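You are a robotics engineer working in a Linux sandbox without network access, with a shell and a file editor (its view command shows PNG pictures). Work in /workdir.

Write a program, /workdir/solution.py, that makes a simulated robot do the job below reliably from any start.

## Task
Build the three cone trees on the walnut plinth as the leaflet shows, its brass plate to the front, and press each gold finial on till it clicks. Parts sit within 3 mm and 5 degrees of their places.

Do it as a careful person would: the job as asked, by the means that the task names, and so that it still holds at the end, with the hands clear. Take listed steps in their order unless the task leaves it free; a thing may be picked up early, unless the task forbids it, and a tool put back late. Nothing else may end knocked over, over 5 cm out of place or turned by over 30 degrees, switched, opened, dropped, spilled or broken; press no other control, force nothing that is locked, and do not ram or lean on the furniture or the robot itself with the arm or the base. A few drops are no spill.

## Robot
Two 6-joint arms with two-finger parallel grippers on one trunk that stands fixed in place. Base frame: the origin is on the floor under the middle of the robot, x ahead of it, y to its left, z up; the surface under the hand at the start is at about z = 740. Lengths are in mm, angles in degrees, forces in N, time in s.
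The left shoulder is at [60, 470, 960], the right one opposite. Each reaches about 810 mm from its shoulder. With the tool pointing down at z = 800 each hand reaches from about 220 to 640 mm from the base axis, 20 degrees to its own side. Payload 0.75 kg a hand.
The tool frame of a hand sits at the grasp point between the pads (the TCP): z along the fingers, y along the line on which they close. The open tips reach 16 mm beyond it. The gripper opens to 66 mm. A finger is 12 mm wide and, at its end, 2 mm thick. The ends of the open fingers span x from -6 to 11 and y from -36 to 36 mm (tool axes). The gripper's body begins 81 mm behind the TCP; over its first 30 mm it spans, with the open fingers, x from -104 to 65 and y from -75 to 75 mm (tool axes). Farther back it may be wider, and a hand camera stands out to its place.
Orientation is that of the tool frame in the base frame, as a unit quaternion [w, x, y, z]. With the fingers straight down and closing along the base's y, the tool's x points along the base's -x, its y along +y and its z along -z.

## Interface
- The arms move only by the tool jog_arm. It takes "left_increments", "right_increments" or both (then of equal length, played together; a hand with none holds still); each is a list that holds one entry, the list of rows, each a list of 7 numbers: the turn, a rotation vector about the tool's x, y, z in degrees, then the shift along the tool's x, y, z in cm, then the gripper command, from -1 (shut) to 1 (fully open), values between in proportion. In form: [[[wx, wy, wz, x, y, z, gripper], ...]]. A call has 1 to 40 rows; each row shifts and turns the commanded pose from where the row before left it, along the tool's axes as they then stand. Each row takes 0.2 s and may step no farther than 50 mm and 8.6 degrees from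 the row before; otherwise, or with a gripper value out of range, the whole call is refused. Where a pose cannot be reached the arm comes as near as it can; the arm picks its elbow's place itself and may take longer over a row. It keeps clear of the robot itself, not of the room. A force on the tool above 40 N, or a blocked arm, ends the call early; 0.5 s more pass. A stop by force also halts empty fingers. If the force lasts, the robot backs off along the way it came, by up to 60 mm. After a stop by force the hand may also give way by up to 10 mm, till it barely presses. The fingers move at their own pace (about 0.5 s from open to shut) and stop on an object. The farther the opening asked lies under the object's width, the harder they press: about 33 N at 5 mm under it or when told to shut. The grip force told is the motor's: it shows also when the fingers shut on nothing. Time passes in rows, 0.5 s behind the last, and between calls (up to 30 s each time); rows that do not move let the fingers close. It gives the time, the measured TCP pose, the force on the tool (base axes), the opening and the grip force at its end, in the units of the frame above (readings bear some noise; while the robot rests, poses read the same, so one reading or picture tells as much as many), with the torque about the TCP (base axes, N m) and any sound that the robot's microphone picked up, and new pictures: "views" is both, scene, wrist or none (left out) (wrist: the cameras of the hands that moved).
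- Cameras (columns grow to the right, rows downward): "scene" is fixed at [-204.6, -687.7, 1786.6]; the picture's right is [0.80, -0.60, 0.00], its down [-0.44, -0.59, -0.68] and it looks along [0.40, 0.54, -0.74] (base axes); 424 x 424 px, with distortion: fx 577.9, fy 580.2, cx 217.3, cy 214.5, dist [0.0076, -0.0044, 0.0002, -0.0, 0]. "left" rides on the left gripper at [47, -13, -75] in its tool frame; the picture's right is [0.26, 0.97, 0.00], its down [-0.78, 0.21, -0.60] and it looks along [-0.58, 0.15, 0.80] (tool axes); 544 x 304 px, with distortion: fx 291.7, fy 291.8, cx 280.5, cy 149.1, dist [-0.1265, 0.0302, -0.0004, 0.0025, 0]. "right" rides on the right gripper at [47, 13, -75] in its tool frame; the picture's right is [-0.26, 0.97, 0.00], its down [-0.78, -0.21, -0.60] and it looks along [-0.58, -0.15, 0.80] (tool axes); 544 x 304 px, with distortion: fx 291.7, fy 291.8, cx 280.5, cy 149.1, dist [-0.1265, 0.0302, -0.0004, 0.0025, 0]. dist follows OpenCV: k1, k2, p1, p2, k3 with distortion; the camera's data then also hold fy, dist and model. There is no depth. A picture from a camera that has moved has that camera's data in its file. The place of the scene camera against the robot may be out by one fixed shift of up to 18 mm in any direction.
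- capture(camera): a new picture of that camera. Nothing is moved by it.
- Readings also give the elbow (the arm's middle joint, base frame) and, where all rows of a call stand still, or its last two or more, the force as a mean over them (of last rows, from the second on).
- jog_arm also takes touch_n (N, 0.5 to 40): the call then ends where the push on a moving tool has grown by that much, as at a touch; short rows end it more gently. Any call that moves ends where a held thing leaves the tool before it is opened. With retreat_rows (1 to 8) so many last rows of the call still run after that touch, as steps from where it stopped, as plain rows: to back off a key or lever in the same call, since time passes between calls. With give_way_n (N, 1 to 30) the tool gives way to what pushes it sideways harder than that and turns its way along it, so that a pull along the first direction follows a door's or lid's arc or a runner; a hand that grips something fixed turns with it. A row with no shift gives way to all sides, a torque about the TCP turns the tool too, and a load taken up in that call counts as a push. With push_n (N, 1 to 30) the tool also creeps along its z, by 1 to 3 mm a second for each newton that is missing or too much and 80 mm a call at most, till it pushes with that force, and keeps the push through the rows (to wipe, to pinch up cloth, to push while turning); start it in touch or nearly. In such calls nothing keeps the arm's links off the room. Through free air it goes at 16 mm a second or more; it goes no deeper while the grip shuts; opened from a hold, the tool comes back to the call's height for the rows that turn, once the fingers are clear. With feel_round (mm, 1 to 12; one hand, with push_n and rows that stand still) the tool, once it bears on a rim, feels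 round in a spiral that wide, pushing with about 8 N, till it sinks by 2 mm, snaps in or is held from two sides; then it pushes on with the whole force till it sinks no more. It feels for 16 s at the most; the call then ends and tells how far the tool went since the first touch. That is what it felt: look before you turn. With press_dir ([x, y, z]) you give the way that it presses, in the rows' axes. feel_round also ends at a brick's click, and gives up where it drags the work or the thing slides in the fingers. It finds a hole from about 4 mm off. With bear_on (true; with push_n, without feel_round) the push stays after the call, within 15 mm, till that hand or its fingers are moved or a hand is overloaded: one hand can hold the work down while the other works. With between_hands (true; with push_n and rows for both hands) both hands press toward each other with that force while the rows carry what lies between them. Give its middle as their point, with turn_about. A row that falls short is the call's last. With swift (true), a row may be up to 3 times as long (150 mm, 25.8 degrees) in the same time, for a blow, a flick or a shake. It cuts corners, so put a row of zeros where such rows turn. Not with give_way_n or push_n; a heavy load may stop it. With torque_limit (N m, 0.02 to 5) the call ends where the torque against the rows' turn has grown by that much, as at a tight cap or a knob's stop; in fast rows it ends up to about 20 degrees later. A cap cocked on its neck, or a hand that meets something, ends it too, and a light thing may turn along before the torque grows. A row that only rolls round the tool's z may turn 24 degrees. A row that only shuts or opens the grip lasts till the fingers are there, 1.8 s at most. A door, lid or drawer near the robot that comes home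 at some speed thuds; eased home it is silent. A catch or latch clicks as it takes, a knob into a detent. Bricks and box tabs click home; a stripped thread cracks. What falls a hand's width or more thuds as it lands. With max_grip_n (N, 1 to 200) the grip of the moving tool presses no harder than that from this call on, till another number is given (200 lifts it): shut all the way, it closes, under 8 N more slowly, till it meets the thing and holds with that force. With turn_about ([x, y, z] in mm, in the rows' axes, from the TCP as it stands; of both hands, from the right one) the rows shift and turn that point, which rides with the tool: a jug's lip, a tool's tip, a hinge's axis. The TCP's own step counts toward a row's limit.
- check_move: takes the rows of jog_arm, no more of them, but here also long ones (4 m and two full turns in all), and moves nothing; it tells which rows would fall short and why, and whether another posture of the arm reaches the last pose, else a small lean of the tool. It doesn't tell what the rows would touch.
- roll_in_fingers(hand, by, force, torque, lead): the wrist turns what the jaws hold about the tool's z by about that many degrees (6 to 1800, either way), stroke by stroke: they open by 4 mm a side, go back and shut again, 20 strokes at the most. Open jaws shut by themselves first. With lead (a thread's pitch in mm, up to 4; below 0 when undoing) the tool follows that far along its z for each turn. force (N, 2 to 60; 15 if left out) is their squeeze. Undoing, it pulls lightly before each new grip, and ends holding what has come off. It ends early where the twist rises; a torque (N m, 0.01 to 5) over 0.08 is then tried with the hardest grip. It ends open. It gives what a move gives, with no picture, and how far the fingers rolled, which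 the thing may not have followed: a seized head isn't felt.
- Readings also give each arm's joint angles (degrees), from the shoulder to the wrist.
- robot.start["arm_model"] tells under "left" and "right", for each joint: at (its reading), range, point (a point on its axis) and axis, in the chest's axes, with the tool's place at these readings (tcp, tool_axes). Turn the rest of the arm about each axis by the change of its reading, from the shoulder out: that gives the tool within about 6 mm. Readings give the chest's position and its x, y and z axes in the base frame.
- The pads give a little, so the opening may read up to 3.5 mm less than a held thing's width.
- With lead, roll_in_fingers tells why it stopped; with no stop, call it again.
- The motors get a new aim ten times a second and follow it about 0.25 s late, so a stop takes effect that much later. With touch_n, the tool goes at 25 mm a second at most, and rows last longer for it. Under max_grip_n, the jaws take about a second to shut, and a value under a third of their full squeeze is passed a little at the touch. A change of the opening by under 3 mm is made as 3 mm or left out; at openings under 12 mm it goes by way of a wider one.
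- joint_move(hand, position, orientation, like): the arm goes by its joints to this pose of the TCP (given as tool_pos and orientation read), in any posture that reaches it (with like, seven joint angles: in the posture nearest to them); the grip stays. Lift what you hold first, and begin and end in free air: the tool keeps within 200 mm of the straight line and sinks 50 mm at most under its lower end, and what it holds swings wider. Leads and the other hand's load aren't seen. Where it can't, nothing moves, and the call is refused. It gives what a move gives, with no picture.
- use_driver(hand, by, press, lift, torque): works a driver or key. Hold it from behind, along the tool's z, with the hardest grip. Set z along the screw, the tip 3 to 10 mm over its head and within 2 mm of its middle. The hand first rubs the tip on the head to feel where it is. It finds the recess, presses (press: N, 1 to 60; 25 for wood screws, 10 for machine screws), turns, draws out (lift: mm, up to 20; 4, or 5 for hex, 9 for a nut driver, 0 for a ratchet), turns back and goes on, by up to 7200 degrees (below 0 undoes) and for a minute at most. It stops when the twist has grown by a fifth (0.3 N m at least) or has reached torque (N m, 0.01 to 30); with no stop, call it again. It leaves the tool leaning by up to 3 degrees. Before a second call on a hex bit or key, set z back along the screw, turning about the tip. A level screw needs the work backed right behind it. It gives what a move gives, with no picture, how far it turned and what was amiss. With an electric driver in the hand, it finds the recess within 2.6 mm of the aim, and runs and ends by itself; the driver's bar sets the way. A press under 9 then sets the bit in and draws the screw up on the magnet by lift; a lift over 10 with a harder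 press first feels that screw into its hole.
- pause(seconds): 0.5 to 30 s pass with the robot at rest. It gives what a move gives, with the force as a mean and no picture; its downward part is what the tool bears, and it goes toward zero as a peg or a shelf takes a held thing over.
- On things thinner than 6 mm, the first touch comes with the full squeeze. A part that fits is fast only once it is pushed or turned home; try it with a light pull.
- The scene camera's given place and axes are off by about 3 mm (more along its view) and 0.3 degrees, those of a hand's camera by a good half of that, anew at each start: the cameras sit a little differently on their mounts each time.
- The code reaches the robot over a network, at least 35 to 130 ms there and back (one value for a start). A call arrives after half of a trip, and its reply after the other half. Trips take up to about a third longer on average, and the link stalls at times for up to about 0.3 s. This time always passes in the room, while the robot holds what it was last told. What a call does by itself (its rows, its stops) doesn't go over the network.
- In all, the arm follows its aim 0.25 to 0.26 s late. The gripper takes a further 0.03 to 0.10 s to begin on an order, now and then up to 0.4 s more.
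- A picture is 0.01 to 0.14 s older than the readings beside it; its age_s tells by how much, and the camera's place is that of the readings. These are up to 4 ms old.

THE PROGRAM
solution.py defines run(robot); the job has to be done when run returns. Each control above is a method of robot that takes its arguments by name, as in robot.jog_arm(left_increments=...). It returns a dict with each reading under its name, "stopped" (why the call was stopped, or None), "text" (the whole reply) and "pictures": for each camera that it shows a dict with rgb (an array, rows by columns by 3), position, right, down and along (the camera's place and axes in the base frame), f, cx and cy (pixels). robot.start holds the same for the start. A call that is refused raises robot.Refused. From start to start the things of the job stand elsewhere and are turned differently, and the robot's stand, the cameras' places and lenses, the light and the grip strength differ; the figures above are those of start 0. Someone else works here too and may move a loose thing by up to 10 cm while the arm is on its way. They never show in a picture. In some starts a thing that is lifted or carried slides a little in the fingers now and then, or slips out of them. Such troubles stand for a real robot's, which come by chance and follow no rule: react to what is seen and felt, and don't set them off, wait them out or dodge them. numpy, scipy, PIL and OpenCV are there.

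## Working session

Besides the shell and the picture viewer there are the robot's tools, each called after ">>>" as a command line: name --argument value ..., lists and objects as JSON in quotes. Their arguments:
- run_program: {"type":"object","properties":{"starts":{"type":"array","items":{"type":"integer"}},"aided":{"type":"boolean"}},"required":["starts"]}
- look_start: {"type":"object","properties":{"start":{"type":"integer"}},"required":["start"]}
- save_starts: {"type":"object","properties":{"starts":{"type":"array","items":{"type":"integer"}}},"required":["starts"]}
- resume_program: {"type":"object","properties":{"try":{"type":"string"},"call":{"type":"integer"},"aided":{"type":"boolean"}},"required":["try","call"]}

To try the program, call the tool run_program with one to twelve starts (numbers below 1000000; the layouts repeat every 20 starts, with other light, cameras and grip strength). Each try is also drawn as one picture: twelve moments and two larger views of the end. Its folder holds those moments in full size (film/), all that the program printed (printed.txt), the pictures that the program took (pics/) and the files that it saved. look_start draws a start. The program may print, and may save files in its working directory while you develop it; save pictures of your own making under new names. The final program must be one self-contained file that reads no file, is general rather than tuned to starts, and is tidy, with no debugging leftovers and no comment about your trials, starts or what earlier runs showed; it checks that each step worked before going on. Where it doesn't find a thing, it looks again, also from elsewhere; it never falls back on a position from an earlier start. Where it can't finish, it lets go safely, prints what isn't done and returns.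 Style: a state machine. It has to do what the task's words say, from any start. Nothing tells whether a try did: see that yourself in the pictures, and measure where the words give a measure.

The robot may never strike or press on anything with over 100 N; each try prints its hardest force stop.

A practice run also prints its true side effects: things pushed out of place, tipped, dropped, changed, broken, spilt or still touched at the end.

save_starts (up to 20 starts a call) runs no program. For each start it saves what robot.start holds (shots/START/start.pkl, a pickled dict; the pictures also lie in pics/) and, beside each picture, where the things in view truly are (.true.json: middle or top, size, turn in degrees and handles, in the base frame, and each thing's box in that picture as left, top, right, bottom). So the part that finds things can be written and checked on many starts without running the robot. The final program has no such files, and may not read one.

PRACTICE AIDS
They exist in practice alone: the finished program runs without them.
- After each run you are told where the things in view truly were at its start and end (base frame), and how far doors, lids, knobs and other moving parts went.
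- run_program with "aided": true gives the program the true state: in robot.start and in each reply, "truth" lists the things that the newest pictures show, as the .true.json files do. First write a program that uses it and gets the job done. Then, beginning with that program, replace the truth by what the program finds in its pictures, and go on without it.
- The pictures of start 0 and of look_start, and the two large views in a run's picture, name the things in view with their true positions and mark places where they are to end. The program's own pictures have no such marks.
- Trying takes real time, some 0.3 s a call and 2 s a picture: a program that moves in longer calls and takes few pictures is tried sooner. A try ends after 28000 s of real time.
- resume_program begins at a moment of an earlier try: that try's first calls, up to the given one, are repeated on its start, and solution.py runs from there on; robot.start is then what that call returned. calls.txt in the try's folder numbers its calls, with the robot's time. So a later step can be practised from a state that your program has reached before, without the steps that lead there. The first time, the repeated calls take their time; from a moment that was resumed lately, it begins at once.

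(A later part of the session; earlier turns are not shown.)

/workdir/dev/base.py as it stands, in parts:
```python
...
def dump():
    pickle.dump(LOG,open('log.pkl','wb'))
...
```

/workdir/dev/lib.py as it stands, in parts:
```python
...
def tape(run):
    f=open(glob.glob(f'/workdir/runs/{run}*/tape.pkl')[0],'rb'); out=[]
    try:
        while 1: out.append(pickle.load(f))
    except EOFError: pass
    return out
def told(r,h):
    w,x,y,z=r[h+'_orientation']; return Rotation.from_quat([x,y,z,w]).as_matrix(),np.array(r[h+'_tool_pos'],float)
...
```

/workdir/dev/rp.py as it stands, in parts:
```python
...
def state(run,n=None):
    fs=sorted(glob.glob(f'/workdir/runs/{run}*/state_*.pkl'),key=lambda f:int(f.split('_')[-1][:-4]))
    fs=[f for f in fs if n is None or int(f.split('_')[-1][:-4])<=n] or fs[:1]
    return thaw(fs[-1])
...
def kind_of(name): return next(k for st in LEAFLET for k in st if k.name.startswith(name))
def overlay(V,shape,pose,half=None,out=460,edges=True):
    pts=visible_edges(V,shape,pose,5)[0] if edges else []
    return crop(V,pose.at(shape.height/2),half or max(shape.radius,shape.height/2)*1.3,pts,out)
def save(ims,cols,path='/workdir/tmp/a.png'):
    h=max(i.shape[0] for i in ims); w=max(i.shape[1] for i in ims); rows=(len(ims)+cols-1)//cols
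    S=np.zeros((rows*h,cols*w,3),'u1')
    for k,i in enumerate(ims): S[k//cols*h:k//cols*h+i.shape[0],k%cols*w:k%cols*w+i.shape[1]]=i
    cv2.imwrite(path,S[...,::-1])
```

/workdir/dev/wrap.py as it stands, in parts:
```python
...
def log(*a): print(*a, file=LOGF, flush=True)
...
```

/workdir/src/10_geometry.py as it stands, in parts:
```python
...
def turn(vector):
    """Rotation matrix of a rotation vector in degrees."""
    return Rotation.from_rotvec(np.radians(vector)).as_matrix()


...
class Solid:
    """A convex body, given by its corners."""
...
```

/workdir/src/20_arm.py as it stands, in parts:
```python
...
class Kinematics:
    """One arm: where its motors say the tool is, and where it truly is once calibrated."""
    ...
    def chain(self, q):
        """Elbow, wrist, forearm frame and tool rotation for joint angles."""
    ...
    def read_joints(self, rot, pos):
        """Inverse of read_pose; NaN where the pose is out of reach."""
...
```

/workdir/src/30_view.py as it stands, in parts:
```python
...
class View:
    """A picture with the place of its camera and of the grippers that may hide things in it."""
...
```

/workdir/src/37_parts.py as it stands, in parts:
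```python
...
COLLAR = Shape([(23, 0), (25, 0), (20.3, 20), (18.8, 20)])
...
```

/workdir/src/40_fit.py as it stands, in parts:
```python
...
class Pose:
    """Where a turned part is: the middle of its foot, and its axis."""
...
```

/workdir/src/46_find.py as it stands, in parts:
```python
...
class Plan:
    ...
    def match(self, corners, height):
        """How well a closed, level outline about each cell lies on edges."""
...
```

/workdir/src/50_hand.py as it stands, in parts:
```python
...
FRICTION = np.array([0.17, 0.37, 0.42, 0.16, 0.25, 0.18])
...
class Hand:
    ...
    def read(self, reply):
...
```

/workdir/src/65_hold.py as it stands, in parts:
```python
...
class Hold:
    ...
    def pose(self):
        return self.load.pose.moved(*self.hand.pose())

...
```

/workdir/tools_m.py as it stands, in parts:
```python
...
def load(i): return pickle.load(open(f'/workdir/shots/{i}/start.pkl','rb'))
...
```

View /workdir/runs/023_start44/film.png

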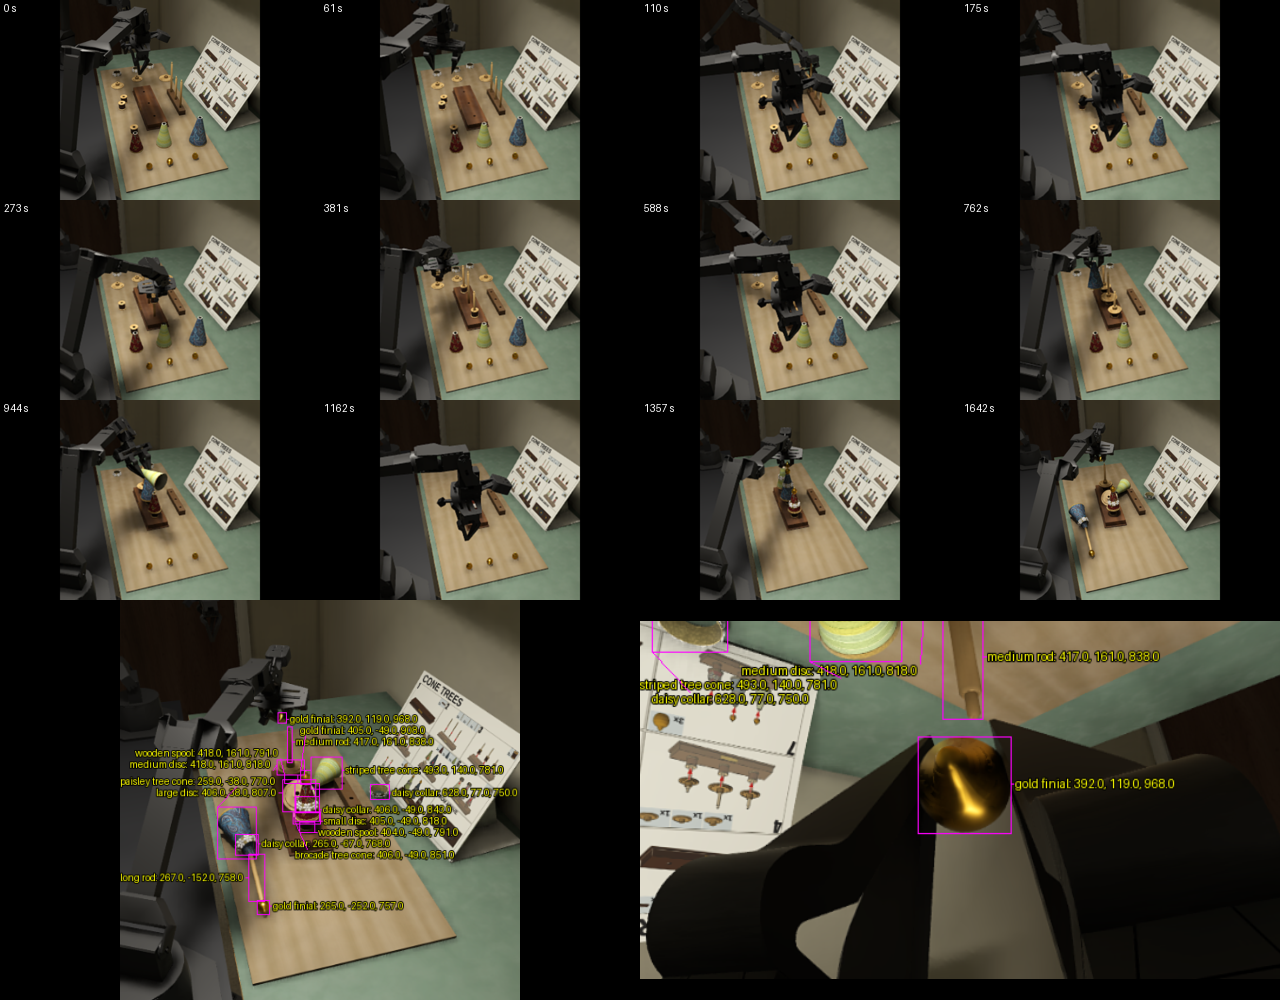

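```bash
cd /workdir && sed -n '535,560p;575,590p;698,736p' runs/023_start44/log.txt | grep -v " go " | cut -c1-210
```

```text
   == right finial [ 493.3 -325.7  746.3] tilt 0 -> 1 None lean 25 q [  9.8  33.6 106.2  37.2  34.2 -92.2]
[872 t1238 c75] approach
   fit approach d [0.6 1.6 0.4] foot [ 493.9 -324.2  746.7] tilt 0.2 sup 0.61 T[495.0, -330.0, 761.0] 0
[875 t1251 c75] grasp
   grip [ 4.4  0.  10.2] lean 25.3 open 21.8 y off 1.6
[883 t1261 c75] carry
   held 884 [5.3 0.3 7.4] lean 26.6 side -0.4 sup 0.70 open 21.8 mid [ 492.4 -325.9  805.5] T[495.0, -330.0, 803.0] 0
[884 t1261 c75] sight
   held 886 [5.2 0.3 7.4] lean 26.3 side -0.5 sup 0.61 open 21.8 mid [384.5  -5.  908.2] T[389.0, -8.0, 905.0] 9
   held 888 [5.3 0.4 7.3] lean 26.5 side -0.5 sup 0.59 open 21.8 mid [354.4  73.  958.9] T[359.0, 70.0, 956.0] 2
   fit see_mark d [1.1 4.3 0.2] foot [401.   43.4 933.3] tilt 1.2 sup 0.43 T[359.0, 70.0, 956.0] 2
[888 t1269 c75] mate
   held 890 [5.3 0.4 7.3] lean 26.5 side -0.5 sup 0.68 open 21.8 mid [399.4  46.1 971.5] T[404.0, 43.0, 968.0] 1
      sink 897 False 792:(-1.8 0.5 -3.4) 952:(1.5 1.0 -3.2) 949:(1.2 0.2 -2.9) 947:(0.1 1.3 -0.4) 944:(1.5 0.2 2.5) 941:(2.3 1.6 4.8) 940:(0.2 1.5 5.6) 940:(-0.3 1.1 5.6)
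      sink 903 True 947:(-1.7 -1.9 -1.9) 952:(-2.3 -3.4 -6.7) 949:(-2.2 -3.0 -3.6) 947:(-0.3 -0.6 -1.0) 943:(0.1 -0.1 -1.0) 941:(-0.1 0.4 -1.2)
      push 3.0 z 956.6 [-0.9 -0.7 -3.9] [-3.8 -5.4  3.7] 21.8
      !! 905 None ['heard: snap']
      push 4.5 z 955.5 [-0.1  0.5 -1.1] [ 3.2  5.8 11.3] 21.8
[905 t1286 c75] release
   fit see_seated d [-0.8  0.9  3.4] foot [399.9  43.3 935.1] tilt 1.4 sup 0.78 T[404.0, 40.0, 948.0] 1
[909 t1291 c75] choose
   == right finial [ 313.5 -326.9  746.5] tilt 0 -> 0 None lean 10 q [ 24.   17.  135.7  18.2  26.7 -94.5]
   held 924 [4.3 0.2 5.8] lean 12.4 side -1.1 sup 0.63 open 21.6 mid [401.3 -60.1 931.2] T[404.0, 40.0, 948.0] 1
      sink 931 True 792:(-1.5 0.9 -1.9) 912:(-0.2 1.1 -0.1) 909:(0.0 0.5 -0.1) 906:(-0.0 0.1 1.6) 905:(-0.1 0.4 0.2) 903:(0.9 0.7 0.1) 900:(0.5 0.3 0.1) 898:(0.0 0.4 -0.3)
      push 3.0 z 915.5 [ 0.2  0.1 -0.6] [1.5 2.3 7.7] 21.6
      push 4.5 z 915.1 [-0.2 -0.7 -0.4] [-2.8 -1.9  8. ] 21.6
      push 6.0 z 915.0 [-0.3 -0.7 -0.1] [ 0.5  0.9 11.7] 21.6
      push 7.5 z 914.3 [-0.6 -0.6 -0.7] [-2.  -1.1 12.4] 21.6
      push 9.0 z 913.6 [-0.4 -0.6 -0.7] [ 2.9  4.2 16. ] 21.1
      push 10.5 z 913.4 [-0.1 -0.7 -0.2] [-1.7 -1.1 14.1] 21.1
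      push 12.0 z 913.0 [ 1.  -2.  -0.4] [-1.8 -1.3 15.2] 21.1
      push 13.5 z 912.6 [ 1.  -2.1 -0.4] [-0.2  0.2 18. ] 21.1
      !! 940 None ['heard: snap']
      push 15.0 z 907.9 [-0.8 -2.8 -4.7] [-1.2 -2.2 16.4] 21.1
[940 t1326 c76] release
   fit see_seated d [0.3 1.2 2.7] foot [402.6 -61.2 894.2] tilt 1.4 sup 0.59 T[404.0, 40.0, 948.0] 1
[944 t1332 c77] choose
   == right finial [ 396.9 -315.5  746. ] tilt 0 -> 2 None lean 45 q [   6.5   42.4   99.1   34.5   72.1 -145.7]
[1074 t1563 c94] approach
   fit approach d [-1.6  2.1  0.6] foot [ 395.3 -313.5  746.6] tilt 0.0 sup 0.54 T[404.0, 40.0, 948.0] 1
[1077 t1577 c94] grasp
   grip [2.5 0.  9.1] lean 44.9 open 21.8 y off 0.2
[1082 t1584 c94] carry
   held 1083 [3.3 0.1 6.5] lean 44.3 side 0.1 sup 0.65 open 21.8 mid [ 396.2 -315.3  806.2] T[404.0, 40.0, 948.0] 1
[1083 t1584 c94] sight
   held 1085 [ 3.3 -0.   6.7] lean 44.2 side -0.0 sup 0.56 open 21.8 mid [364.  121.9 944.1] T[404.0, 40.0, 948.0] 1
   held 1087 [3.4 0.2 6.3] lean 44.2 side 0.0 sup 0.53 open 21.8 mid [341.7 175.6 918.4] T[404.0, 40.0, 948.0] 1
   fit see_mark d [-2.   0.9 -0.7] foot [397.6 144.6 912.4] tilt 1.3 sup 0.34 T[404.0, 40.0, 948.0] 1
[1087 t1592 c94] mate
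   held 1089 [3.3 0.2 6.3] lean 44.2 side 0.0 sup 0.62 open 21.8 mid [395.4 144.3 941. ] T[404.0, 40.0, 948.0] 1
      sink 1096 False 792:(-0.5 0.2 -2.1) 931:(0.8 0.0 -6.0) 928:(-0.2 0.9 -2.9) 926:(-0.0 0.6 -0.5) 923:(0.6 0.8 2.5) 920:(1.7 0.9 4.4) 919:(0.2 0.1 5.7) 918:(0.4 1.0 5.7)
      sink 1104 True 926:(-0.6 -2.6 -1.3) 931:(-1.3 -2.4 -6.8) 928:(-0.9 -2.3 -3.4) 926:(-0.1 -1.6 -1.6) 922:(0.6 1.7 2.5) 919:(1.4 0.0 3.9) 917:(0.9 0.2 3.7) 916:(-0.4 0.8 -0.4)
      push 3.0 z 933.2 [-0.3  0.1 -1. ] [ 4.5  8.4 13.2] 21.1
      push 4.5 z 932.6 [-0.4 -0.4 -0.6] [ 2.7  4.2 12.4] 21.1
      push 6.0 z 927.5 [-1.6 -1.3 -5.1] [ 1.7  3.6 14.8] 20.8
      push 7.5 z 925.4 [-2.1 -0.6 -2.1] [ 3.3  4.1 17.7] 20.8
      push 9.0 z 919.5 [-2.4 -1.7 -5.9] [ 2.4  4.9 19.5] 18.5
      push 10.5 z 919.6 [-1.3 -0.4  0.1] [ 3.9  6.7 23.1] 18.2
      push 12.0 z 919.2 [-1.1 -0.3 -0.4] [-0.7 -4.1 20.2] 18.2
      push 13.5 z 918.8 [-1.5 -0.9 -0.4] [-3.2 -6.7 21.9] 18.2
      push 15.0 z 918.1 [-1.4 -1.3 -0.7] [ -4.3 -10.4  22.8] 18.2
      push 16.5 z 917.9 [-1.4 -1.4 -0.2] [-3.3 -6.6 24.7] 18.2
      push 18.0 z 917.6 [-1.4 -1.4 -0.2] [-5.5 -8.2 27.2] 18.2
      push 19.5 z 917.5 [-1.8 -1.6 -0.1] [ -8.8 -19.2  26.6] 18.2
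      push 21.0 z 917.3 [-1.7 -1.5 -0.3] [-10.7 -21.3  27. ] 18.2
      push 22.5 z 917.0 [-1.4 -1.  -0.3] [-3.6 -6.2 31.7] 18.2
      push 24.0 z 916.2 [-1.5 -0.5 -0.7] [-12.1 -22.   30. ] 18.5
      push 25.5 z 915.3 [-0.7 -0.7 -0.9] [-2.5 -4.  33.9] 18.5
      !! 1121 stopped in row 1 (right hand): the force on the tool passed its limit at 200 N (the readings are from after the stop); the commanded pose is now the measured one ['heard: thud, thud']
   TROUBLE 1121 the right arm stopped early: stopped in row 1 (right hand): the force on the tool passed its limit at 200 N (the readings are from after the stop); the commanded pose is now the measured one
[1121 t1624 c95] recover
[1135 t1638 c95] leave
```

```bash
cd /workdir && grep -v " go " runs/023_start41/log.txt | sed -n '/== .*finial/,$p' | cut -c1-200 | head -42
```

```text
   == right finial [ 326.9 -480.6  746.3] tilt 0 -> 0 None lean 10 q [  2.9  13.5 141.1 -19.1  28.7  96.2]
[887 t1232 c81] approach
   fit approach d [ 0.8 -1.   0.1] foot [ 327.7 -481.6  746.4] tilt 0.1 sup 0.54 T[483.0, -479.0, 757.0] 90
[890 t1246 c81] grasp
   grip [3.7 0.  9.2] lean 10.0 open 21.8 y off -0.4
[895 t1252 c81] carry
   held 896 [ 3.6 -0.2  8.8] lean 9.8 side 0.0 sup 0.56 open 21.8 mid [ 328.6 -482.   806.2] T[483.0, -479.0, 757.0] 90
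[896 t1252 c82] sight
   held 898 [ 3.8 -0.1  8.8] lean 9.8 side 0.1 sup 0.67 open 21.8 mid [ 441.2 -255.1  918.9] T[483.0, -479.0, 757.0] 90
   held 900 [ 3.8 -0.1  8.8] lean 9.7 side 0.2 sup 0.62 open 21.8 mid [ 408.8 -175.5  916.4] T[483.0, -479.0, 757.0] 90
   fit see_mark d [-4.   0.9  0.2] foot [ 414.5 -214.8  893.5] tilt 1.1 sup 0.42 T[483.0, -479.0, 757.0] 90
[900 t1260 c82] mate
   held 902 [ 3.7 -0.2  8.9] lean 9.9 side 0.1 sup 0.66 open 21.8 mid [ 413.8 -216.3  932.5] T[483.0, -479.0, 757.0] 90
      sink 906 True 791:(0.6 -0.8 -1.2) 913:(-0.6 -0.4 -1.7) 910:(-0.8 -0.2 -2.3) 907:(-0.8 -0.3 -1.7) 903:(-0.7 -0.6 -2.3)
      push 3.0 z 917.5 [-1.7 -0.8 -4.4] [0.1 0.5 4.5] 21.8
      push 4.5 z 917.1 [ 0.   0.4 -0.5] [ 1.6  2.1 11. ] 21.8
      push 6.0 z 916.8 [ 0.1  0.  -0.2] [ 3.9  3.  14.3] 21.8
      push 7.5 z 916.8 [0.3 0.2 0. ] [ 2.2  1.7 14.4] 21.8
      push 9.0 z 916.8 [0.1 0.1 0. ] [-0.2  0.1 16.8] 21.8
      push 10.5 z 916.2 [-1.2 -1.  -0.6] [ 0.6  0.7 15.8] 21.8
      push 12.0 z 916.2 [-1.2 -1.  -0. ] [ 1.3  2.1 19.3] 21.8
      push 13.5 z 915.5 [-1.3 -1.1 -0.7] [ 0.8 -0.4 17.8] 21.8
      push 15.0 z 912.3 [-1.9 -1.3 -3.2] [ 2.4  1.6 19. ] 21.8
      push 16.5 z 907.9 [-0.8 -0.5 -4.4] [ 1.5  0.9 19.5] 21.1
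      push 18.0 z 902.5 [-1.6 -1.  -5.5] [ 1.8  0.8 25.8] 18.5
      push 19.5 z 902.6 [0.7 0.2 0.1] [ 2.5  2.4 32.5] 18.7
      push 21.0 z 902.4 [ 0.6  0.3 -0.2] [ 2.   2.5 32. ] 18.7
      push 22.5 z 902.3 [ 0.3  0.  -0. ] [ 1.9  1.9 33.7] 18.7
      push 24.0 z 902.0 [-0.4 -0.6 -0.3] [-0.3 -0.6 33. ] 18.7
      push 25.5 z 901.6 [-1.1 -1.  -0.4] [ 0.7 -1.6 36.7] 18.7
      push 27.0 z 901.6 [-1.2 -1.  -0. ] [-0.2 -1.1 37.3] 18.7
      push 28.5 z 901.7 [-1.3 -1.1  0.1] [-4.5 -4.  36.1] 18.7
      push 30.0 z 901.7 [-1.3 -1.1 -0. ] [-0.6 -1.3 37.3] 18.7
   TROUBLE 925 the finial did not click
[925 t1282 c82] recover
   TROUBLE 926 a move was refused: row 1 steps farther than a row can; nothing moved
[926 t1283 c82] recover
   TROUBLE 927 a move was refused: row 1 steps farther than a row can; nothing moved
[927 t1284 c82] recover
   TROUBLE 928 a move was refused: row 1 steps farther than a row can; nothing moved
[928 t1285 c82] recover
   TROUBLE 929 a move was refused: row 1 steps farther than a row can; nothing moved
```

```bash
cd /workdir
cat > dev/sumlog.py <<'E'
import sys,re,glob
for f in sorted(glob.glob(f'/workdir/runs/{sys.argv[1]}*/log.txt')):
    out=[]
    for l in open(f):
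        m=re.match(r'   == (\w)\w+ (.*?) \[.*tilt (\d+) -> (\w+) .*lean (\d+)',l)
        if m: out.append(f' {m[2].split()[-1][:3]}{m[4][0]}{m[1]}{m[5]}'+('~' if int(m[3])>3 else '')+':')
        m=re.match(r'      sink \d+ (True|False)',l)
        if m: out.append('.' if m[1]=='True' else 'x')
        m=re.match(r'   TROUBLE (\d+) (.*)',l)
        if m: out.append('{'+(m[1]+' '+m[2].replace('the ','')[:26] if 'refused' not in m[2] else 'R')+'}')
        if 'snap' in l and '!!' in l: out.append('*')
        if 'thud' in l and '!!' in l: out.append('(thud)')
    print(f.split('/')[-2],re.sub(r'(\{R\})+','{R}',re.sub(r'(\{\d+ (a \w+ was not found)\})(\{\d+ \2\})+',r'\1+',''.join(out))))
E
python3 dev/sumlog.py 023
```

```text
023_start41  rod1r35:... rod2r35:... rod0r35:..x spo0r35:.... spo2r35:.... spoNr10:{R} spoNr10:{R}.. spo1l45:.... dis2r35:.... dis1l45:.... disNl10:.x dis0r35:{498 fingers missed small disc} dis0r35:...x con1r25:.. con2r25:.. con0r10:.. col1l35:{721 left arm stopped early: st} col2l25:.. col1l35:.x{838 collar is not in its place} fin0r10:.{925 finial did not click}{R}
023_start42  rod1l35:x..x rod2r35:... rod0r35:..x spo2l35:.... spo0r35:.... spo1l35:{287 no room to put spool in it}{290 no room to put spool in it}{339 no room to put spool in it}.. spo1l35:{R}.x..x dis1l35:...x dis2l35:.... disNl10:.x dis0r35:...x con1r25:{R}.x con0r10:.. con2r35:.. col1l35:{R}
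023_start44  rod1l35:... rod0l35:{R}... rod2l35:... spo0r35:...x spo2l35:.... spo1r35:{271 no room to put spool in it}{274 no room to put spool in it}{323 no room to put spool in it}.. spo1r35:...x dis1l35:.... dis0l35:.xx..x dis2l35:.... con1r35:.. con0r10:.. con2r45:{R}x{640 striped cone did not go al}.x col1l25:{R}.. col0l25:.. col2l35:.x{823 a finial was not found} fin1r25:x.* fin0r10:.* fin2r45~:{R}{1010 tree was not seen}.. fin2r45:{1024 finial is no longer where } fin2r45:x.(thud){1121 right arm stopped early: s}{R}
023_start45  rod2r35:... rod0l35:{R}... rod1l35:{R} rod1l35:... spo0l35:x..x{254 spool did not go all way d}{R}.. spo0l35:.... spo2l35:.... spo1r35:...x{469 a disc was not found} dis1l35:.... dis0l35:...x dis2l35:.... con1r35:.. con0r10:{R}(thud){712 right arm stopped early: s}{761 a cone was not found}+
023_start47  rod0l35:... rod1l35:x.x rod2l35:..x spo2l35~:.x... spo1l45~:.... spo0l35:{R}.x... dis1l35:.... dis0l35:...x dis2l35:...x con0l35:.. con1r35:.. con2l35:.. col0l25:.x col2l25~:.x{661 collar is not in its place}{710 a collar was not found}+
023_start49  rod0l35:... rod1l35:... rod2l35:... spo2l35:.... spo0l35:.... spo1l45:.... dis0l35:...x dis1l35:{R} dis1l35:{R}.... dis2l35:{R} dis2l35:.... con0l35:.. con1r45:.x con2l45:.. col2l25:..{685 collar is not in its place}{734 a collar was not found}+
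```

```bash
cd /workdir && grep -h -B1 "TROUBLE.*not in its place" runs/023*/log.txt | cut -c1-160; echo; grep -h -A14 "== .*collar" runs/023*/log.txt >/dev/null; for s in 41 44 47 49; do grep -v " go " runs/023_start$s/log.txt | sed -n '/== .*collar/,/== .*finial/p' | grep "see_seated\|see_mark" | cut -c1-130 | head -8; done
```

```text
   fit see_seated d [ 0.2 -1.4  0. ] foot [ 413.5 -110.5  872. ] tilt 0.4 sup 0.29 T[403.0, -109.0, 883.0] 0
   TROUBLE 838 the collar is not in its place
--
   fit see_seated d [1.8 1.5 1. ] foot [365.2 197.6 850.4] tilt 1.6 sup 0.28 T[355.0, 194.0, 863.0] 0
   TROUBLE 661 the collar is not in its place
--
   fit see_seated d [-0.6  1.7  2. ] foot [405.8 198.9 852.3] tilt 2.5 sup 0.27 T[402.0, 198.0, 863.0] 0
   TROUBLE 685 the collar is not in its place

   fit see_seated d [-1.5  0.   0.5] foot [ 413.4 -214.7  830.3] tilt 0.9 sup 0.33 T[538.0, 87.0, 756.0] 0
   fit see_seated d [-1.8 -0.8 -5.2] foot [ 412.  -109.9  866.8] tilt 2.1 sup 0.26 T[538.0, 87.0, 756.0] 0
   fit see_seated d [-2.  -2.4 -0.5] foot [409.9  -7.3 851.7] tilt 1.9 sup 0.11 T[538.0, 87.0, 756.0] 0
   fit see_mark d [-1.2 -0.5  0.7] foot [409.5  -6.  914.9] tilt 0.3 sup 0.47 T[349.0, -23.0, 925.0] 4
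   fit see_seated d [-1.1 -0.6 -1.7] foot [410.3  -5.7 850.5] tilt 3.5 sup 0.32 T[401.0, -3.0, 863.0] 0
   fit see_mark d [-2.3  1.8 -1.5] foot [ 411.6 -108.9  935. ] tilt 0.9 sup 0.46 T[367.0, -142.0, 952.0] 7
   fit see_seated d [ 0.2 -1.4  0. ] foot [ 413.5 -110.5  872. ] tilt 0.4 sup 0.29 T[403.0, -109.0, 883.0] 0
   fit see_seated d [-2.1  1.3  1.6] foot [ 411.6 -108.1  873.7] tilt 2.3 sup 0.42 T[403.0, -109.0, 883.0] 0
   fit see_mark d [-0.6  0.4 -0.4] foot [399.7  39.3 933.1] tilt 1.7 sup 0.51 T[355.0, 31.0, 947.0] 2
   fit see_seated d [ 0.8 -2.4 -0.2] foot [401.6  39.7 869.9] tilt 3.0 sup 0.36 T[403.0, 39.0, 883.0] 0
   fit see_mark d [-0.7  1.9 -0.8] foot [403.2 -63.1 892.9] tilt 1.2 sup 0.56 T[346.0, -89.0, 903.0] 2
   fit see_seated d [ 0.5 -1.7 -1.7] foot [402.7 -64.  828.4] tilt 2.0 sup 0.35 T[405.0, -64.0, 843.0] 0
   fit see_mark d [-1.2 -1.8 -2. ] foot [399.5 143.6 913.1] tilt 0.5 sup 0.52 T[375.0, 136.0, 956.0] 5
   fit see_seated d [ 0.8 -2.5  0.1] foot [401.6 143.8 850.4] tilt 2.1 sup 0.33 T[405.0, 145.0, 863.0] 0
   fit see_seated d [-1.6  2.6 -2. ] foot [401.2 -59.6 889.5] tilt 1.2 sup 0.25 T[405.0, -64.0, 843.0] 0
   fit see_seated d [-1.  -0.9 -2.5] foot [399.7  41.9 929.2] tilt 0.6 sup 0.24 T[403.0, 39.0, 883.0] 0
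   fit see_mark d [-2.9  1.6 -1.1] foot [362.5 -11.  892.7] tilt 0.9 sup 0.43 T[315.0, -63.0, 907.0] 1
   fit see_seated d [-0.9 -1.   0.2] foot [362.9 -13.5 830.2] tilt 2.0 sup 0.33 T[353.0, -17.0, 843.0] 0
   fit see_mark d [-2.   0.2 -0.4] foot [363.8 196.  912.8] tilt 0.9 sup 0.54 T[345.0, 142.0, 941.0] 5
   fit see_seated d [1.8 1.5 1. ] foot [365.2 197.6 850.4] tilt 1.6 sup 0.28 T[355.0, 194.0, 863.0] 0
   fit see_seated d [-0.6 -1.7 -0.9] foot [363.6  88.8 869.4] tilt 2.2 sup 0.24 T[355.0, 194.0, 863.0] 0
   fit see_seated d [-0.5  1.1  5.2] foot [363.4 197.  854.6] tilt 3.0 sup 0.38 T[355.0, 194.0, 863.0] 0
   fit see_seated d [-0.5 -1.5 -2.1] foot [363.6  89.3 868.2] tilt 0.9 sup 0.24 T[355.0, 194.0, 863.0] 0
   fit see_seated d [-0.6  1.   4.9] foot [363.3 196.9 854.4] tilt 2.9 sup 0.40 T[355.0, 194.0, 863.0] 0
   fit see_mark d [-0.7  1.2  0. ] foot [405.6 197.2 912.9] tilt 0.5 sup 0.43 T[360.0, 233.0, 909.0] 15
   fit see_seated d [-0.6  1.7  2. ] foot [405.8 198.9 852.3] tilt 2.5 sup 0.27 T[402.0, 198.0, 863.0] 0
   fit see_seated d [-0.8  3.3 -0.8] foot [405.5 -10.  829.8] tilt 1.4 sup 0.26 T[402.0, 198.0, 863.0] 0
   fit see_seated d [ 1.1 -1.5 -2.6] foot [407.5  90.4 867.7] tilt 1.8 sup 0.19 T[402.0, 198.0, 863.0] 0
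   fit see_seated d [-2.4  1.5  3.1] foot [404.  198.7 853.3] tilt 2.8 sup 0.28 T[402.0, 198.0, 863.0] 0
   fit see_seated d [-0.9  2.6  0.3] foot [405.3 -10.7 830.9] tilt 1.6 sup 0.25 T[402.0, 198.0, 863.0] 0
   fit see_seated d [ 1.3 -1.5 -2. ] foot [408.1  90.4 868.3] tilt 3.7 sup 0.20 T[402.0, 198.0, 863.0] 0
   fit see_seated d [-2.2  1.9  3.3] foot [404.2 199.2 853.5] tilt 2.8 sup 0.28 T[402.0, 198.0, 863.0] 0
```

```bash
cd /workdir && cat >> dev/rp.py <<'E'
_T={}
def tape_of(run):
    if run not in _T:
        if len(_T)>1: _T.pop(next(iter(_T)))
        _T[run]=tape(run)
    return _T[run]
def fits(run):
    f=open(glob.glob(f'/workdir/runs/{run}*/fits.pkl')[0],'rb'); out=[]
    try:
        while 1: out.append(dict(pickle.load(f),run=run))
    except EOFError: pass
    return out
def fviews(F):
    T=tape_of(F['run']); out=[]
    for n,rot,eye,screens,tool in F['views']:
        name,a,r=T[n]; V=View(r['pictures'][a['camera']]); V.rot,V.eye,V.tool=rot,eye,tool
        V.screens=[(a,b,[Solid(x) for x in c]) for a,b,c in screens]; out.append(V)
    return out
def shape_of(name): return globals()[name] if name.isupper() else kind_of(name).shape
E
cat > dev/t24.py <<'E'
exec(open('/workdir/dev/rp.py').read())
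ims=[]
for run in ('023_start44','023_start47'):
    F=[f for f in fits(run) if f['name']=='collar' and len(f['views'])==1]
    pick=[[f for f in F if f['who']==w][i] for w,i in (('approach',0),('look',3),('see_seated',0),('see_seated',1))]
    for f in pick:
        V=fviews(f)[0]; p=Pose(*f['pose']); ims.append(np.vstack([overlay(V,COLLAR,p,36,370,False)[50:320],overlay(V,COLLAR,p,36,370)[50:320]]))
save(ims,4)
E
python3 dev/t24.py
```

```text
(no output)
```

View /workdir/tmp/a.png

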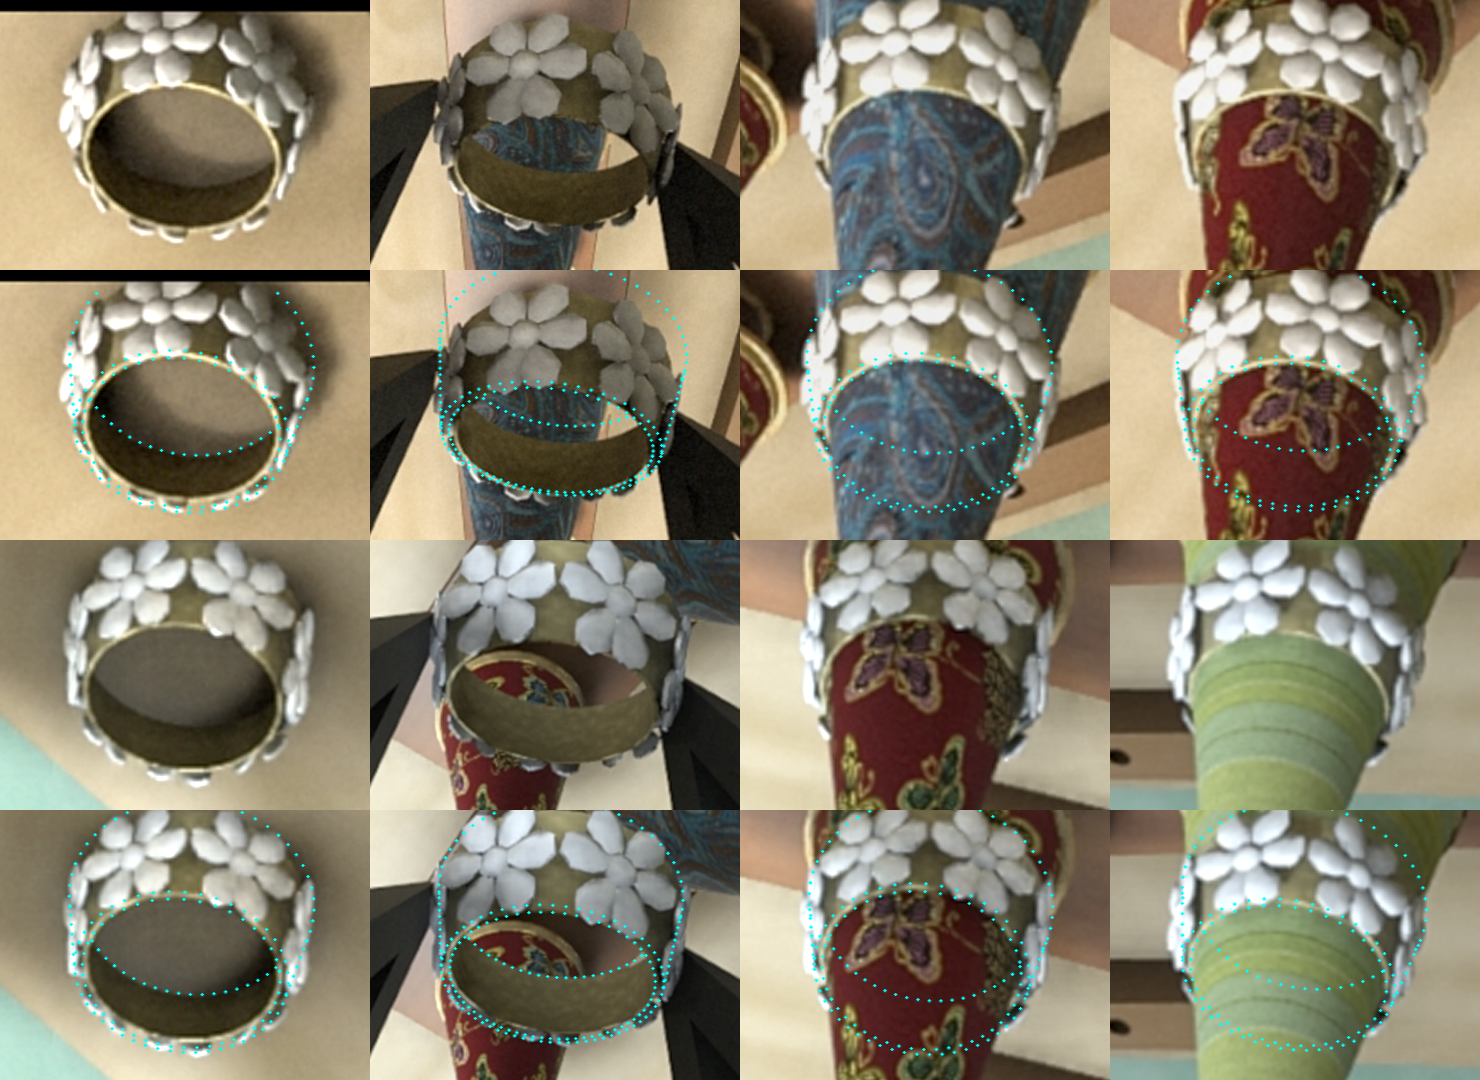

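```bash
cd /workdir && cat > dev/slides.py <<'E'
import sys,re,glob,numpy as np
for f in sorted(glob.glob(f'/workdir/runs/{sys.argv[1]}*/log.txt')):
    last=None; out=[]
    for l in open(f):
        m=re.match(r'   == (\w)\w+ (.*?) \[',l)
        if m: nm=m[2]
        m=re.match(r'   (grip|held) (\d*) ?\[(.*?)\] lean (\S+)',l)
        if m:
            v=np.array([*map(float,m[3].split()),float(m[4])])
            if m[1]=='held' and (np.linalg.norm((v-last)[:3])>(3.6 if first else 2.5) or abs(v-last)[3]>2.5): out.append(f'{nm}@{m[2]}{"^" if first else ""}{np.round(v-last,1)[[0,2,3]]}')
            first=m[1]=='grip'; last=v
    print(f.split('/')[-2],' '.join(out))
E
python3 dev/slides.py 023; grep -B8 -A3 "TROUBLE 721" runs/023_start41/log.txt | cut -c1-170;  grep -B12 -A1 "TROUBLE 712" runs/023_start45/log.txt | cut -c1-170
```

```text
023_start41 spool@313^[2.1 9.4 0.2] medium disc@391^[-5.1  2.1  0.2] small disc@561^[-5.9  4.6  0.5] collar@720^[-2.8  3.   1.3] collar@781^[-5.4  5.9  0.5] collar@787[-1.6  1.1 -3.6] collar@815^[-5.7  7.   1.9] collar@819[ 2.4  1.8 -0.4]
023_start42 medium rod@112^[ 0.3  1.1 -2.6] paisley cone@638^[-3.5  2.4 -1.8] collar@754^[-1.5  5.4  1.5] collar@767[ 3.6 -6.2  2.7] collar@773[-3.6  5.4 -1. ]
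023_start44 short rod@98^[ 0.9 -0.7 -3.2] collar@730[ 2.6 -0.9  5. ] collar@734[-4.6  7.1 -5. ] collar@763^[-1.6  4.6  0.5] collar@797^[-3.7  5.6  0.1] finial@920[-0.3  0.1  3.7]
023_start45 medium rod@66[ 1.   2.6 -3. ] spool@260[-1.  -0.6  5.8] spool@286[ 0.5  0.9 -3.2]
023_start47 long rod@102[-0.4  0.3 -3.1] spool@289^[-2.6 -4.2  0.1] collar@635^[-1.6  5.5  1.5]
023_start49 collar@662[-1.3  5.5 -3.3]
      go left 1 [ 28.1  40.1  85.4  39.1  35.4 -75.4] miss [ 1.2  2.7 -4.7]
   fit approach d [-1.   0.6 -0. ] foot [544.7 109.2 745.7] tilt 0.5 sup 0.31 T[540.0, 107.0, 756.0] 0
[711 t965 c61] grasp
   grip [2.4 0.  9.7] lean 35.4 open 50.4 y off 0.9
[719 t975 c61] carry
   held 720 [-0.4  0.4 12.7] lean 36.7 side 0.2 sup 0.43 open 51.0 mid [545.  105.8 796.7] T[538.0, 106.0, 798.0] 0
[720 t975 c61] sight
      !! 721 stopped in row 3 (left hand): the held thing left the tool; the commanded pose is now the measured one []
   TROUBLE 721 the left arm stopped early: stopped in row 3 (left hand): the held thing left the tool; the commanded pose is now the measured one
[721 t978 c61] recover
[724 t982 c61] survey
      go left 1 [ -2.7 -27.7 114.9  -1.8  91.9  -5.2] miss [-2.2  2.4 -1. ]
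[705 t1039 c73] mate
   TROUBLE 705 a move was refused: row 9 steps farther than a row can; nothing moved
[705 t1039 c73] recover
[707 t1042 c73] carry
   held 708 [3.1 0.1 6.3] lean 9.1 side 0.2 sup 0.62 open 31.7 mid [ 323.4 -102.4  974.5] T[321.0, -106.0, 975.0] 22
[708 t1042 c73] sight
      go right 2 [ 58.5  29.5  75.1   1.2  67.  -12.2] miss [-0.2 -0.3 -4.5]
   held 710 [3.4 0.2 6.2] lean 9.5 side 0.0 sup 0.59 open 31.7 mid [325.8 -22.5 897.7] T[324.0, -26.0, 898.0] 0
   TROUBLE 710 a move was refused: row 6 steps farther than a row can; nothing moved
[710 t1046 c73] recover
[711 t1048 c73] survey
      !! 712 stopped in row 11 (right hand): the held thing left the tool; the commanded pose is now the measured one ['heard: thud']
   TROUBLE 712 the right arm stopped early: stopped in row 11 (right hand): the held thing left the tool; the commanded pose is now the measured one
[712 t1052 c74] recover
```

```bash
cd /workdir && grep -B6 -A1 "TROUBLE 498" runs/023_start41/log.txt | cut -c1-170; grep -B8 "TROUBLE 498" -A0 runs/023_start41/log.txt >/dev/null; grep -B7 "TROUBLE 640" runs/023_start44/log.txt | cut -c1-330; grep -B7 "TROUBLE 254" runs/023_start45/log.txt | cut -c1-400; grep -A16 "== right paisley" runs/023_start42/log.txt | grep "sink\|seated" ;  grep -A26 "== right paisley" runs/023_start42/log.txt | tail -9 | cut -c1-500
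```

```text
[487 t647 c43] approach
      go left 1 [ -1.6 -27.  114.2  -2.6  92.5  -4.4] miss [-0.6  1.5  0.2]
      go right 2 [62.9 44.2 76.4 -3.2 30.3 10.5] miss [ -0.3  -5.7 -15.7]
   fit approach d [-0.3 -0.9  0.5] foot [351.6 126.7 748.3] tilt 0.2 sup 0.68 T[345.0, 128.0, 756.0] 0
[491 t659 c43] grasp
   grip [-5.3  0.   4.3] lean 33.7 open 0.0 y off -0.0
   TROUBLE 498 the fingers missed the small disc
[498 t667 c43] recover
      go right 1 [ 60.7  49.3  49.4  31.1  40.1 -45.1] miss [ 0.2  1.3 -6.1]
   held 633 [ 2.5 -0.6  4.8] lean 45.3 side 0.1 sup 0.53 open 29.9 mid [344.8 173.7 907.5] T[349.0, 167.0, 906.0] 5
   fit see_mark d [-0.  -0.1  1.5] foot [400.5 146.7 866.2] tilt 1.2 sup 0.54 T[349.0, 167.0, 906.0] 5
[633 t866 c47] mate
      go right 2 [ 59.4  49.9  28.9   6.4  56.4 -11.8] miss [-0.9 -0.9  2.9]
   held 635 [ 2.4 -0.6  4.8] lean 45.4 side 0.1 sup 0.56 open 29.9 mid [399.8 144.8 996.3] T[403.0, 138.0, 995.0] 0
      sink 640 False 791:(-2.4 -0.6 -3.5) 931:(0.6 -0.2 5.1) 928:(0.7 -0.4 10.8) 928:(-0.1 0.3 12.7) 928:(0.0 1.1 9.4) 928:(-0.1 1.6 11.7)
   TROUBLE 640 the striped cone did not go all the way down
[223 t359 c34] mate
      go left 2 [ 69.   38.3  60.  -29.   60.9  56.5] miss [-1.4  1.2 -6.6]
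   held 225 [2.3 0.3 8.2] lean 35.4 side -0.1 sup 0.69 open 31.9 mid [360.2 -61.5 930.7] T[357.0, -64.0, 931.0] 1
      sink 233 False 791:(-0.8 0.2 -1.6) 911:(1.0 1.1 0.1) 908:(-0.3 1.8 -3.0) 906:(0.1 1.1 -0.8) 903:(1.3 -0.7 0.3) 900:(1.7 -1.0 2.7) 898:(1.7 -0.0 5.2) 897:(1.5 -1.3 5.6) 896:(0.3 -1.8 5.3)
      sink 244 True 906:(-3.3 2.4 -4.5) 911:(-3.2 2.0 -5.4) 908:(-2.7 1.5 -3.0) 906:(-0.7 1.9 -1.7) 902:(0.7 -0.2 0.1) 899:(1.4 -0.9 2.7) 897:(2.4 -3.0 5.0) 896:(0.9 -1.2 5.3) 896:(-0.4 0.8 4.4) 896:(0.4 0.9 4.1) 896:(-1.8 1.2 -8.8)
      sink 248 True 899:(-0.8 2.8 -11.5) 896:(-1.2 3.1 -6.6) 894:(-1.6 2.7 -2.7) 888:(-1.0 1.0 -1.7)
      sink 254 False 879:(2.0 -1.2 4.7) 875:(3.0 -1.3 6.6) 874:(2.9 -1.6 7.7) 874:(2.4 -0.3 7.5) 873:(1.0 -0.5 8.0) 873:(0.5 -0.8 7.7)
   TROUBLE 254 the spool did not go all the way down
   held 644 [ 2.1 -0.8 10.5] lean 24.0 side -0.1 sup 0.59 open 30.6 mid [350.7  -8.9 919.3] T[343.0, -15.0, 922.0] 11
[644 t843 c59] sight
      go right 1 [57.3 35.1 63.  -4.1 80.6 58. ] miss [-0.7  1.3 -5.2]
   held 646 [ 2.1 -0.8 10.4] lean 23.9 side -0.1 sup 0.59 open 30.6 mid [341.1 -36.5 884.9] T[333.0, -38.0, 888.0] 22
      go right 2 [51.6 30.3 70.6 -0.4 81.2 23.9] miss [-0.6 -0.  -5.2]
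   held 648 [ 2.1 -0.7 10.5] lean 24.0 side -0.1 sup 0.55 open 30.6 mid [352.2 -94.1 889.8] T[344.0, -98.0, 893.0] 27
   fit see_mark d [-0.4 -0.3  0.3] foot [407.8 -58.5 883.7] tilt 0.7 sup 0.59 T[344.0, -98.0, 893.0] 27
[648 t849 c59] mate
      go right 2 [50.4 19.1 66.9 -1.1 70.4  3.5] miss [ 1.   1.  -4.9]
```

```bash
cd /workdir && cat > dev/t25.py <<'E'
exec(open('/workdir/dev/rp.py').read())
run,h,nm=sys.argv[1:4]; a,b=map(int,sys.argv[4:6]); T=tape(run); S=state(run,a); kin=S['hands'][h=='right'].kin
for n in range(a,b+1):
    name,k,r=T[n]; t=[(t['centre'],t['tilt']) for t in r.get('truth') or [] if nm in t['name']]
    if name=='jog_arm':
        q=kin.read_joints(*told(r,h)); print(n,len(list(k.values())[0][0]),kin.pose(q)[1].round(1),r[h+'_opening'],np.round(r[h+'_force']),t)
    else: print(n,name,t)
E
python3 dev/t25.py 023_start41 right "small disc" 490 499;  python3 dev/t25.py 023_start41 right "medium disc" 384 391; grep -A9 "== right medium disc" runs/023_start41/log.txt | cut -c1-150 | grep -v " go "
```

```text
490 2 [331.4  87.2 814. ] 42.4 [2. 2. 4.] [([345.0, 128.0, 756.0], 0)]
491 capture [([345.0, 128.0, 756.0], 0)]
492 4 [340.6 108.2 775. ] 42.4 [ -6. -11.   3.] [([345.0, 128.0, 756.0], 0)]
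493 2 [345.4 115.3 768.1] 42.4 [ -6. -11.   5.] [([348.0, 132.0, 756.0], 0)]
494 2 [348.6 120.9 768. ] 42.4 [ -6. -12.   8.] [([349.0, 137.0, 756.0], 0)]
495 1 [348.5 124.1 770. ] 42.4 [-2. -4. -3.] [([349.0, 138.0, 756.0], 0)]
496 1 [348.7 123.7 769.7] 42.4 [ 6. 12. -5.] [([349.0, 138.0, 756.0], 0)]
497 1 [348.8 121.8 768.2] 42.4 [ 7. 11. -4.] [([349.0, 138.0, 756.0], 0)]
498 5 [348.1 120.8 768.4] 0.0 [ 1.  3. -4.] [([354.0, 144.0, 756.0], 0)]
499 3 [348.1 120.8 768.4] 0.0 [ 1.  4. -4.] [([354.0, 144.0, 756.0], 0)]
384 2 [292.2 124.1 771.2] 41.6 [-3. -9.  3.] [([290.0, 136.0, 756.0], 0)]
385 1 [296.3 130.3 771.2] 41.6 [ -4. -12.   7.] [([291.0, 139.0, 756.0], 0)]
386 1 [296.5 130.7 771.1] 41.6 [-0. -2. -2.] [([291.0, 139.0, 756.0], 0)]
387 1 [295.7 130.2 771.1] 41.6 [ 3.  3. -2.] [([290.0, 139.0, 756.0], 0)]
388 1 [294.4 130.9 771.7] 41.6 [-1. -2. -4.] [([290.0, 139.0, 756.0], 0)]
389 5 [295.2 131.9 773.8] 19.5 [ 1. -1. -0.] [([294.0, 139.0, 757.0], 0)]
390 6 [294.9 131.  809.7] 19.5 [-0. -1. -6.] [([294.0, 138.0, 793.0], 1)]
391 capture [([294.0, 138.0, 793.0], 1)]
   == right medium disc [295.7 134.4 746.5] tilt 0 -> 2 None lean 35 q [ 68.4  52.9  68.2 -10.   28.9  21.6]
[378 t512 c39] approach
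   fit approach d [1.4 0.  1.1] foot [297.2 134.3 747.6] tilt 0.3 sup 0.63 T[290.0, 135.0, 756.0] 0
[382 t527 c39] grasp
   grip [1.3 0.  7.2] lean 34.8 open 19.5 y off -0.4
[390 t537 c39] carry
   held 391 [-3.8 -0.1  9.3] lean 35.0 side 0.5 sup 0.54 open 19.5 mid [299.6 137.9 794.7] T[294.0, 138.0, 793.0] 1
[391 t537 c39] sight
```

```bash
cd /workdir && cat > dev/t26.py <<'E'
exec(open('/workdir/dev/rp.py').read())
import warnings; warnings.simplefilter('ignore')
ALL=[]
for run in ('023_start41','023_start42','023_start44','023_start45','023_start47','023_start49'):
    T=tape(run)
    for h in ('left','right'):
        k=Kinematics(1 if h=='right' else -1); R,p=told(T[0],h); q0=k.read_joints(R,p); rec=[]; lag=np.zeros(6)
        for n,(name,a,r) in enumerate(T[1:],1):
            if name=='jog_arm' and h+'_increments' in a:
                rows=a[h+'_increments'][0]; tr=[k.read_joints(R,p)]
                for row in rows:
                    p=p+R@np.array(row[3:6])*10; R=R@turn(row[:3])
                    if any(row[:6]): tr.append(k.read_joints(R,p))
                q=k.read_joints(*told(r,h))
                if r['stopped']: R,p=told(r,h)
                elif len(tr)>1: rec.append((n,tr[-1]-q,q-q0,tr[-1]-tr[-2],q,len(tr)-1))
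                q0=q
                if np.linalg.norm(p-told(r,h)[1])>0: pass
        ALL.append((run,h,rec))
        out=[]
        for j in range(6):
            v=[]
            for a,b in zip(rec,rec[1:]):
                if a[5]<6 and b[5]<6 and min(abs(a[2][j]),abs(b[2][j]))>.1 and a[2][j]*b[2][j]<0 and a[2][j]*a[3][j]>0 and b[2][j]*b[3][j]>0:
                    reach=np.linalg.norm((k.chain(b[4])[1]-k.shoulder)[:2]); m=FRICTION[j]+(j==1)*.00163*reach
                    v.append(np.sign(b[2][j])*(b[1][j]-a[1][j])/2/m)
            v=np.array(v); v=v[~np.isnan(v)]; out.append('%.2f±%.2f(%d)'%(np.median(v),1.48*np.median(abs(v-np.median(v))),len(v)))
        L=np.array([x[1] for x in rec]); print(run[-2:],h[0],*out,'| drift',np.nanmedian(L[-40:],0).round(1))
pickle.dump(ALL,open('/workdir/tmp/lags.pkl','wb'))
E
python3 dev/t26.py
```

```text
41 l 0.45±0.00(1) 0.90±0.08(3) 0.54±0.33(12) -0.22±0.76(19) 0.66±0.56(7) -0.43±1.12(13) | drift [ 0.1  0.2 -0.   0.4  0.2 -0.1]
41 r 0.41±0.24(26) 0.98±0.22(7) 0.60±0.22(31) -0.16±0.82(23) 0.04±0.59(35) -0.14±0.63(30) | drift [ 0.1 -0.   1.1  0.1  0.1  0.1]
42 l 0.54±0.13(21) 0.95±0.08(4) 0.58±0.35(21) -0.06±0.55(32) 0.21±0.55(25) 0.03±0.69(34) | drift [ 0.2  0.3  0.  -0.3 -0.1  0.2]
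42 r 0.55±0.00(1) 0.92±0.10(3) 0.61±0.26(19) 0.08±0.62(9) 0.22±0.31(16) 0.45±0.60(18) | drift [ 0.  -0.3  1.   0.1 -0.6  0.1]
44 l 0.50±0.15(14) 0.89±0.04(10) 0.52±0.34(25) -0.21±0.65(29) 0.39±0.51(21) -0.14±0.85(33) | drift [-0.2 -0.1  0.6  0.1 -0.6 -0.4]
44 r 0.42±0.32(5) nan±nan(0) 0.69±0.33(15) -0.09±0.64(44) 0.08±0.46(31) -0.09±0.58(50) | drift [-0.1  2.   1.6  0.4  0.3 -0.2]
45 l 0.57±0.09(20) 0.92±0.11(4) 0.47±0.40(24) -0.23±0.66(17) 0.43±0.36(20) -0.02±0.34(20) | drift [ 0.2 -0.5 -0.2 -0.3 -0.   0.2]
45 r 0.57±0.12(4) nan±nan(0) 0.63±0.27(17) 0.11±0.62(17) 0.05±0.24(10) 0.14±0.48(14) | drift [ 0.1 -0.5 -0.1 -0.2  0.   0.1]
47 l 0.52±0.12(13) 1.06±0.26(5) 0.58±0.30(45) 0.49±0.69(24) 0.10±0.52(28) 0.07±0.74(29) | drift [ 0.3 -0.6 -0.7  0.3  0.3  0.1]
47 r 0.43±0.03(3) 0.81±0.04(2) 1.40±0.00(1) -0.15±0.71(10) 0.33±0.14(2) 0.12±0.77(8) | drift [ 0.2  0.1 -1.  -0.4  0.4  0.5]
49 l 0.60±0.09(8) 1.19±0.00(1) 0.63±0.24(28) -0.23±1.00(25) 0.27±0.53(28) 0.00±0.78(27) | drift [ 0.1  0.3 -1.1 -0.1 -0.   0.1]
49 r 0.59±0.00(1) 0.89±0.12(3) 0.49±0.11(3) -0.03±1.10(5) -0.18±0.57(3) -0.45±0.72(8) | drift [ 0.5 -0.5 -1.  -0.4  0.8  0.4]
```

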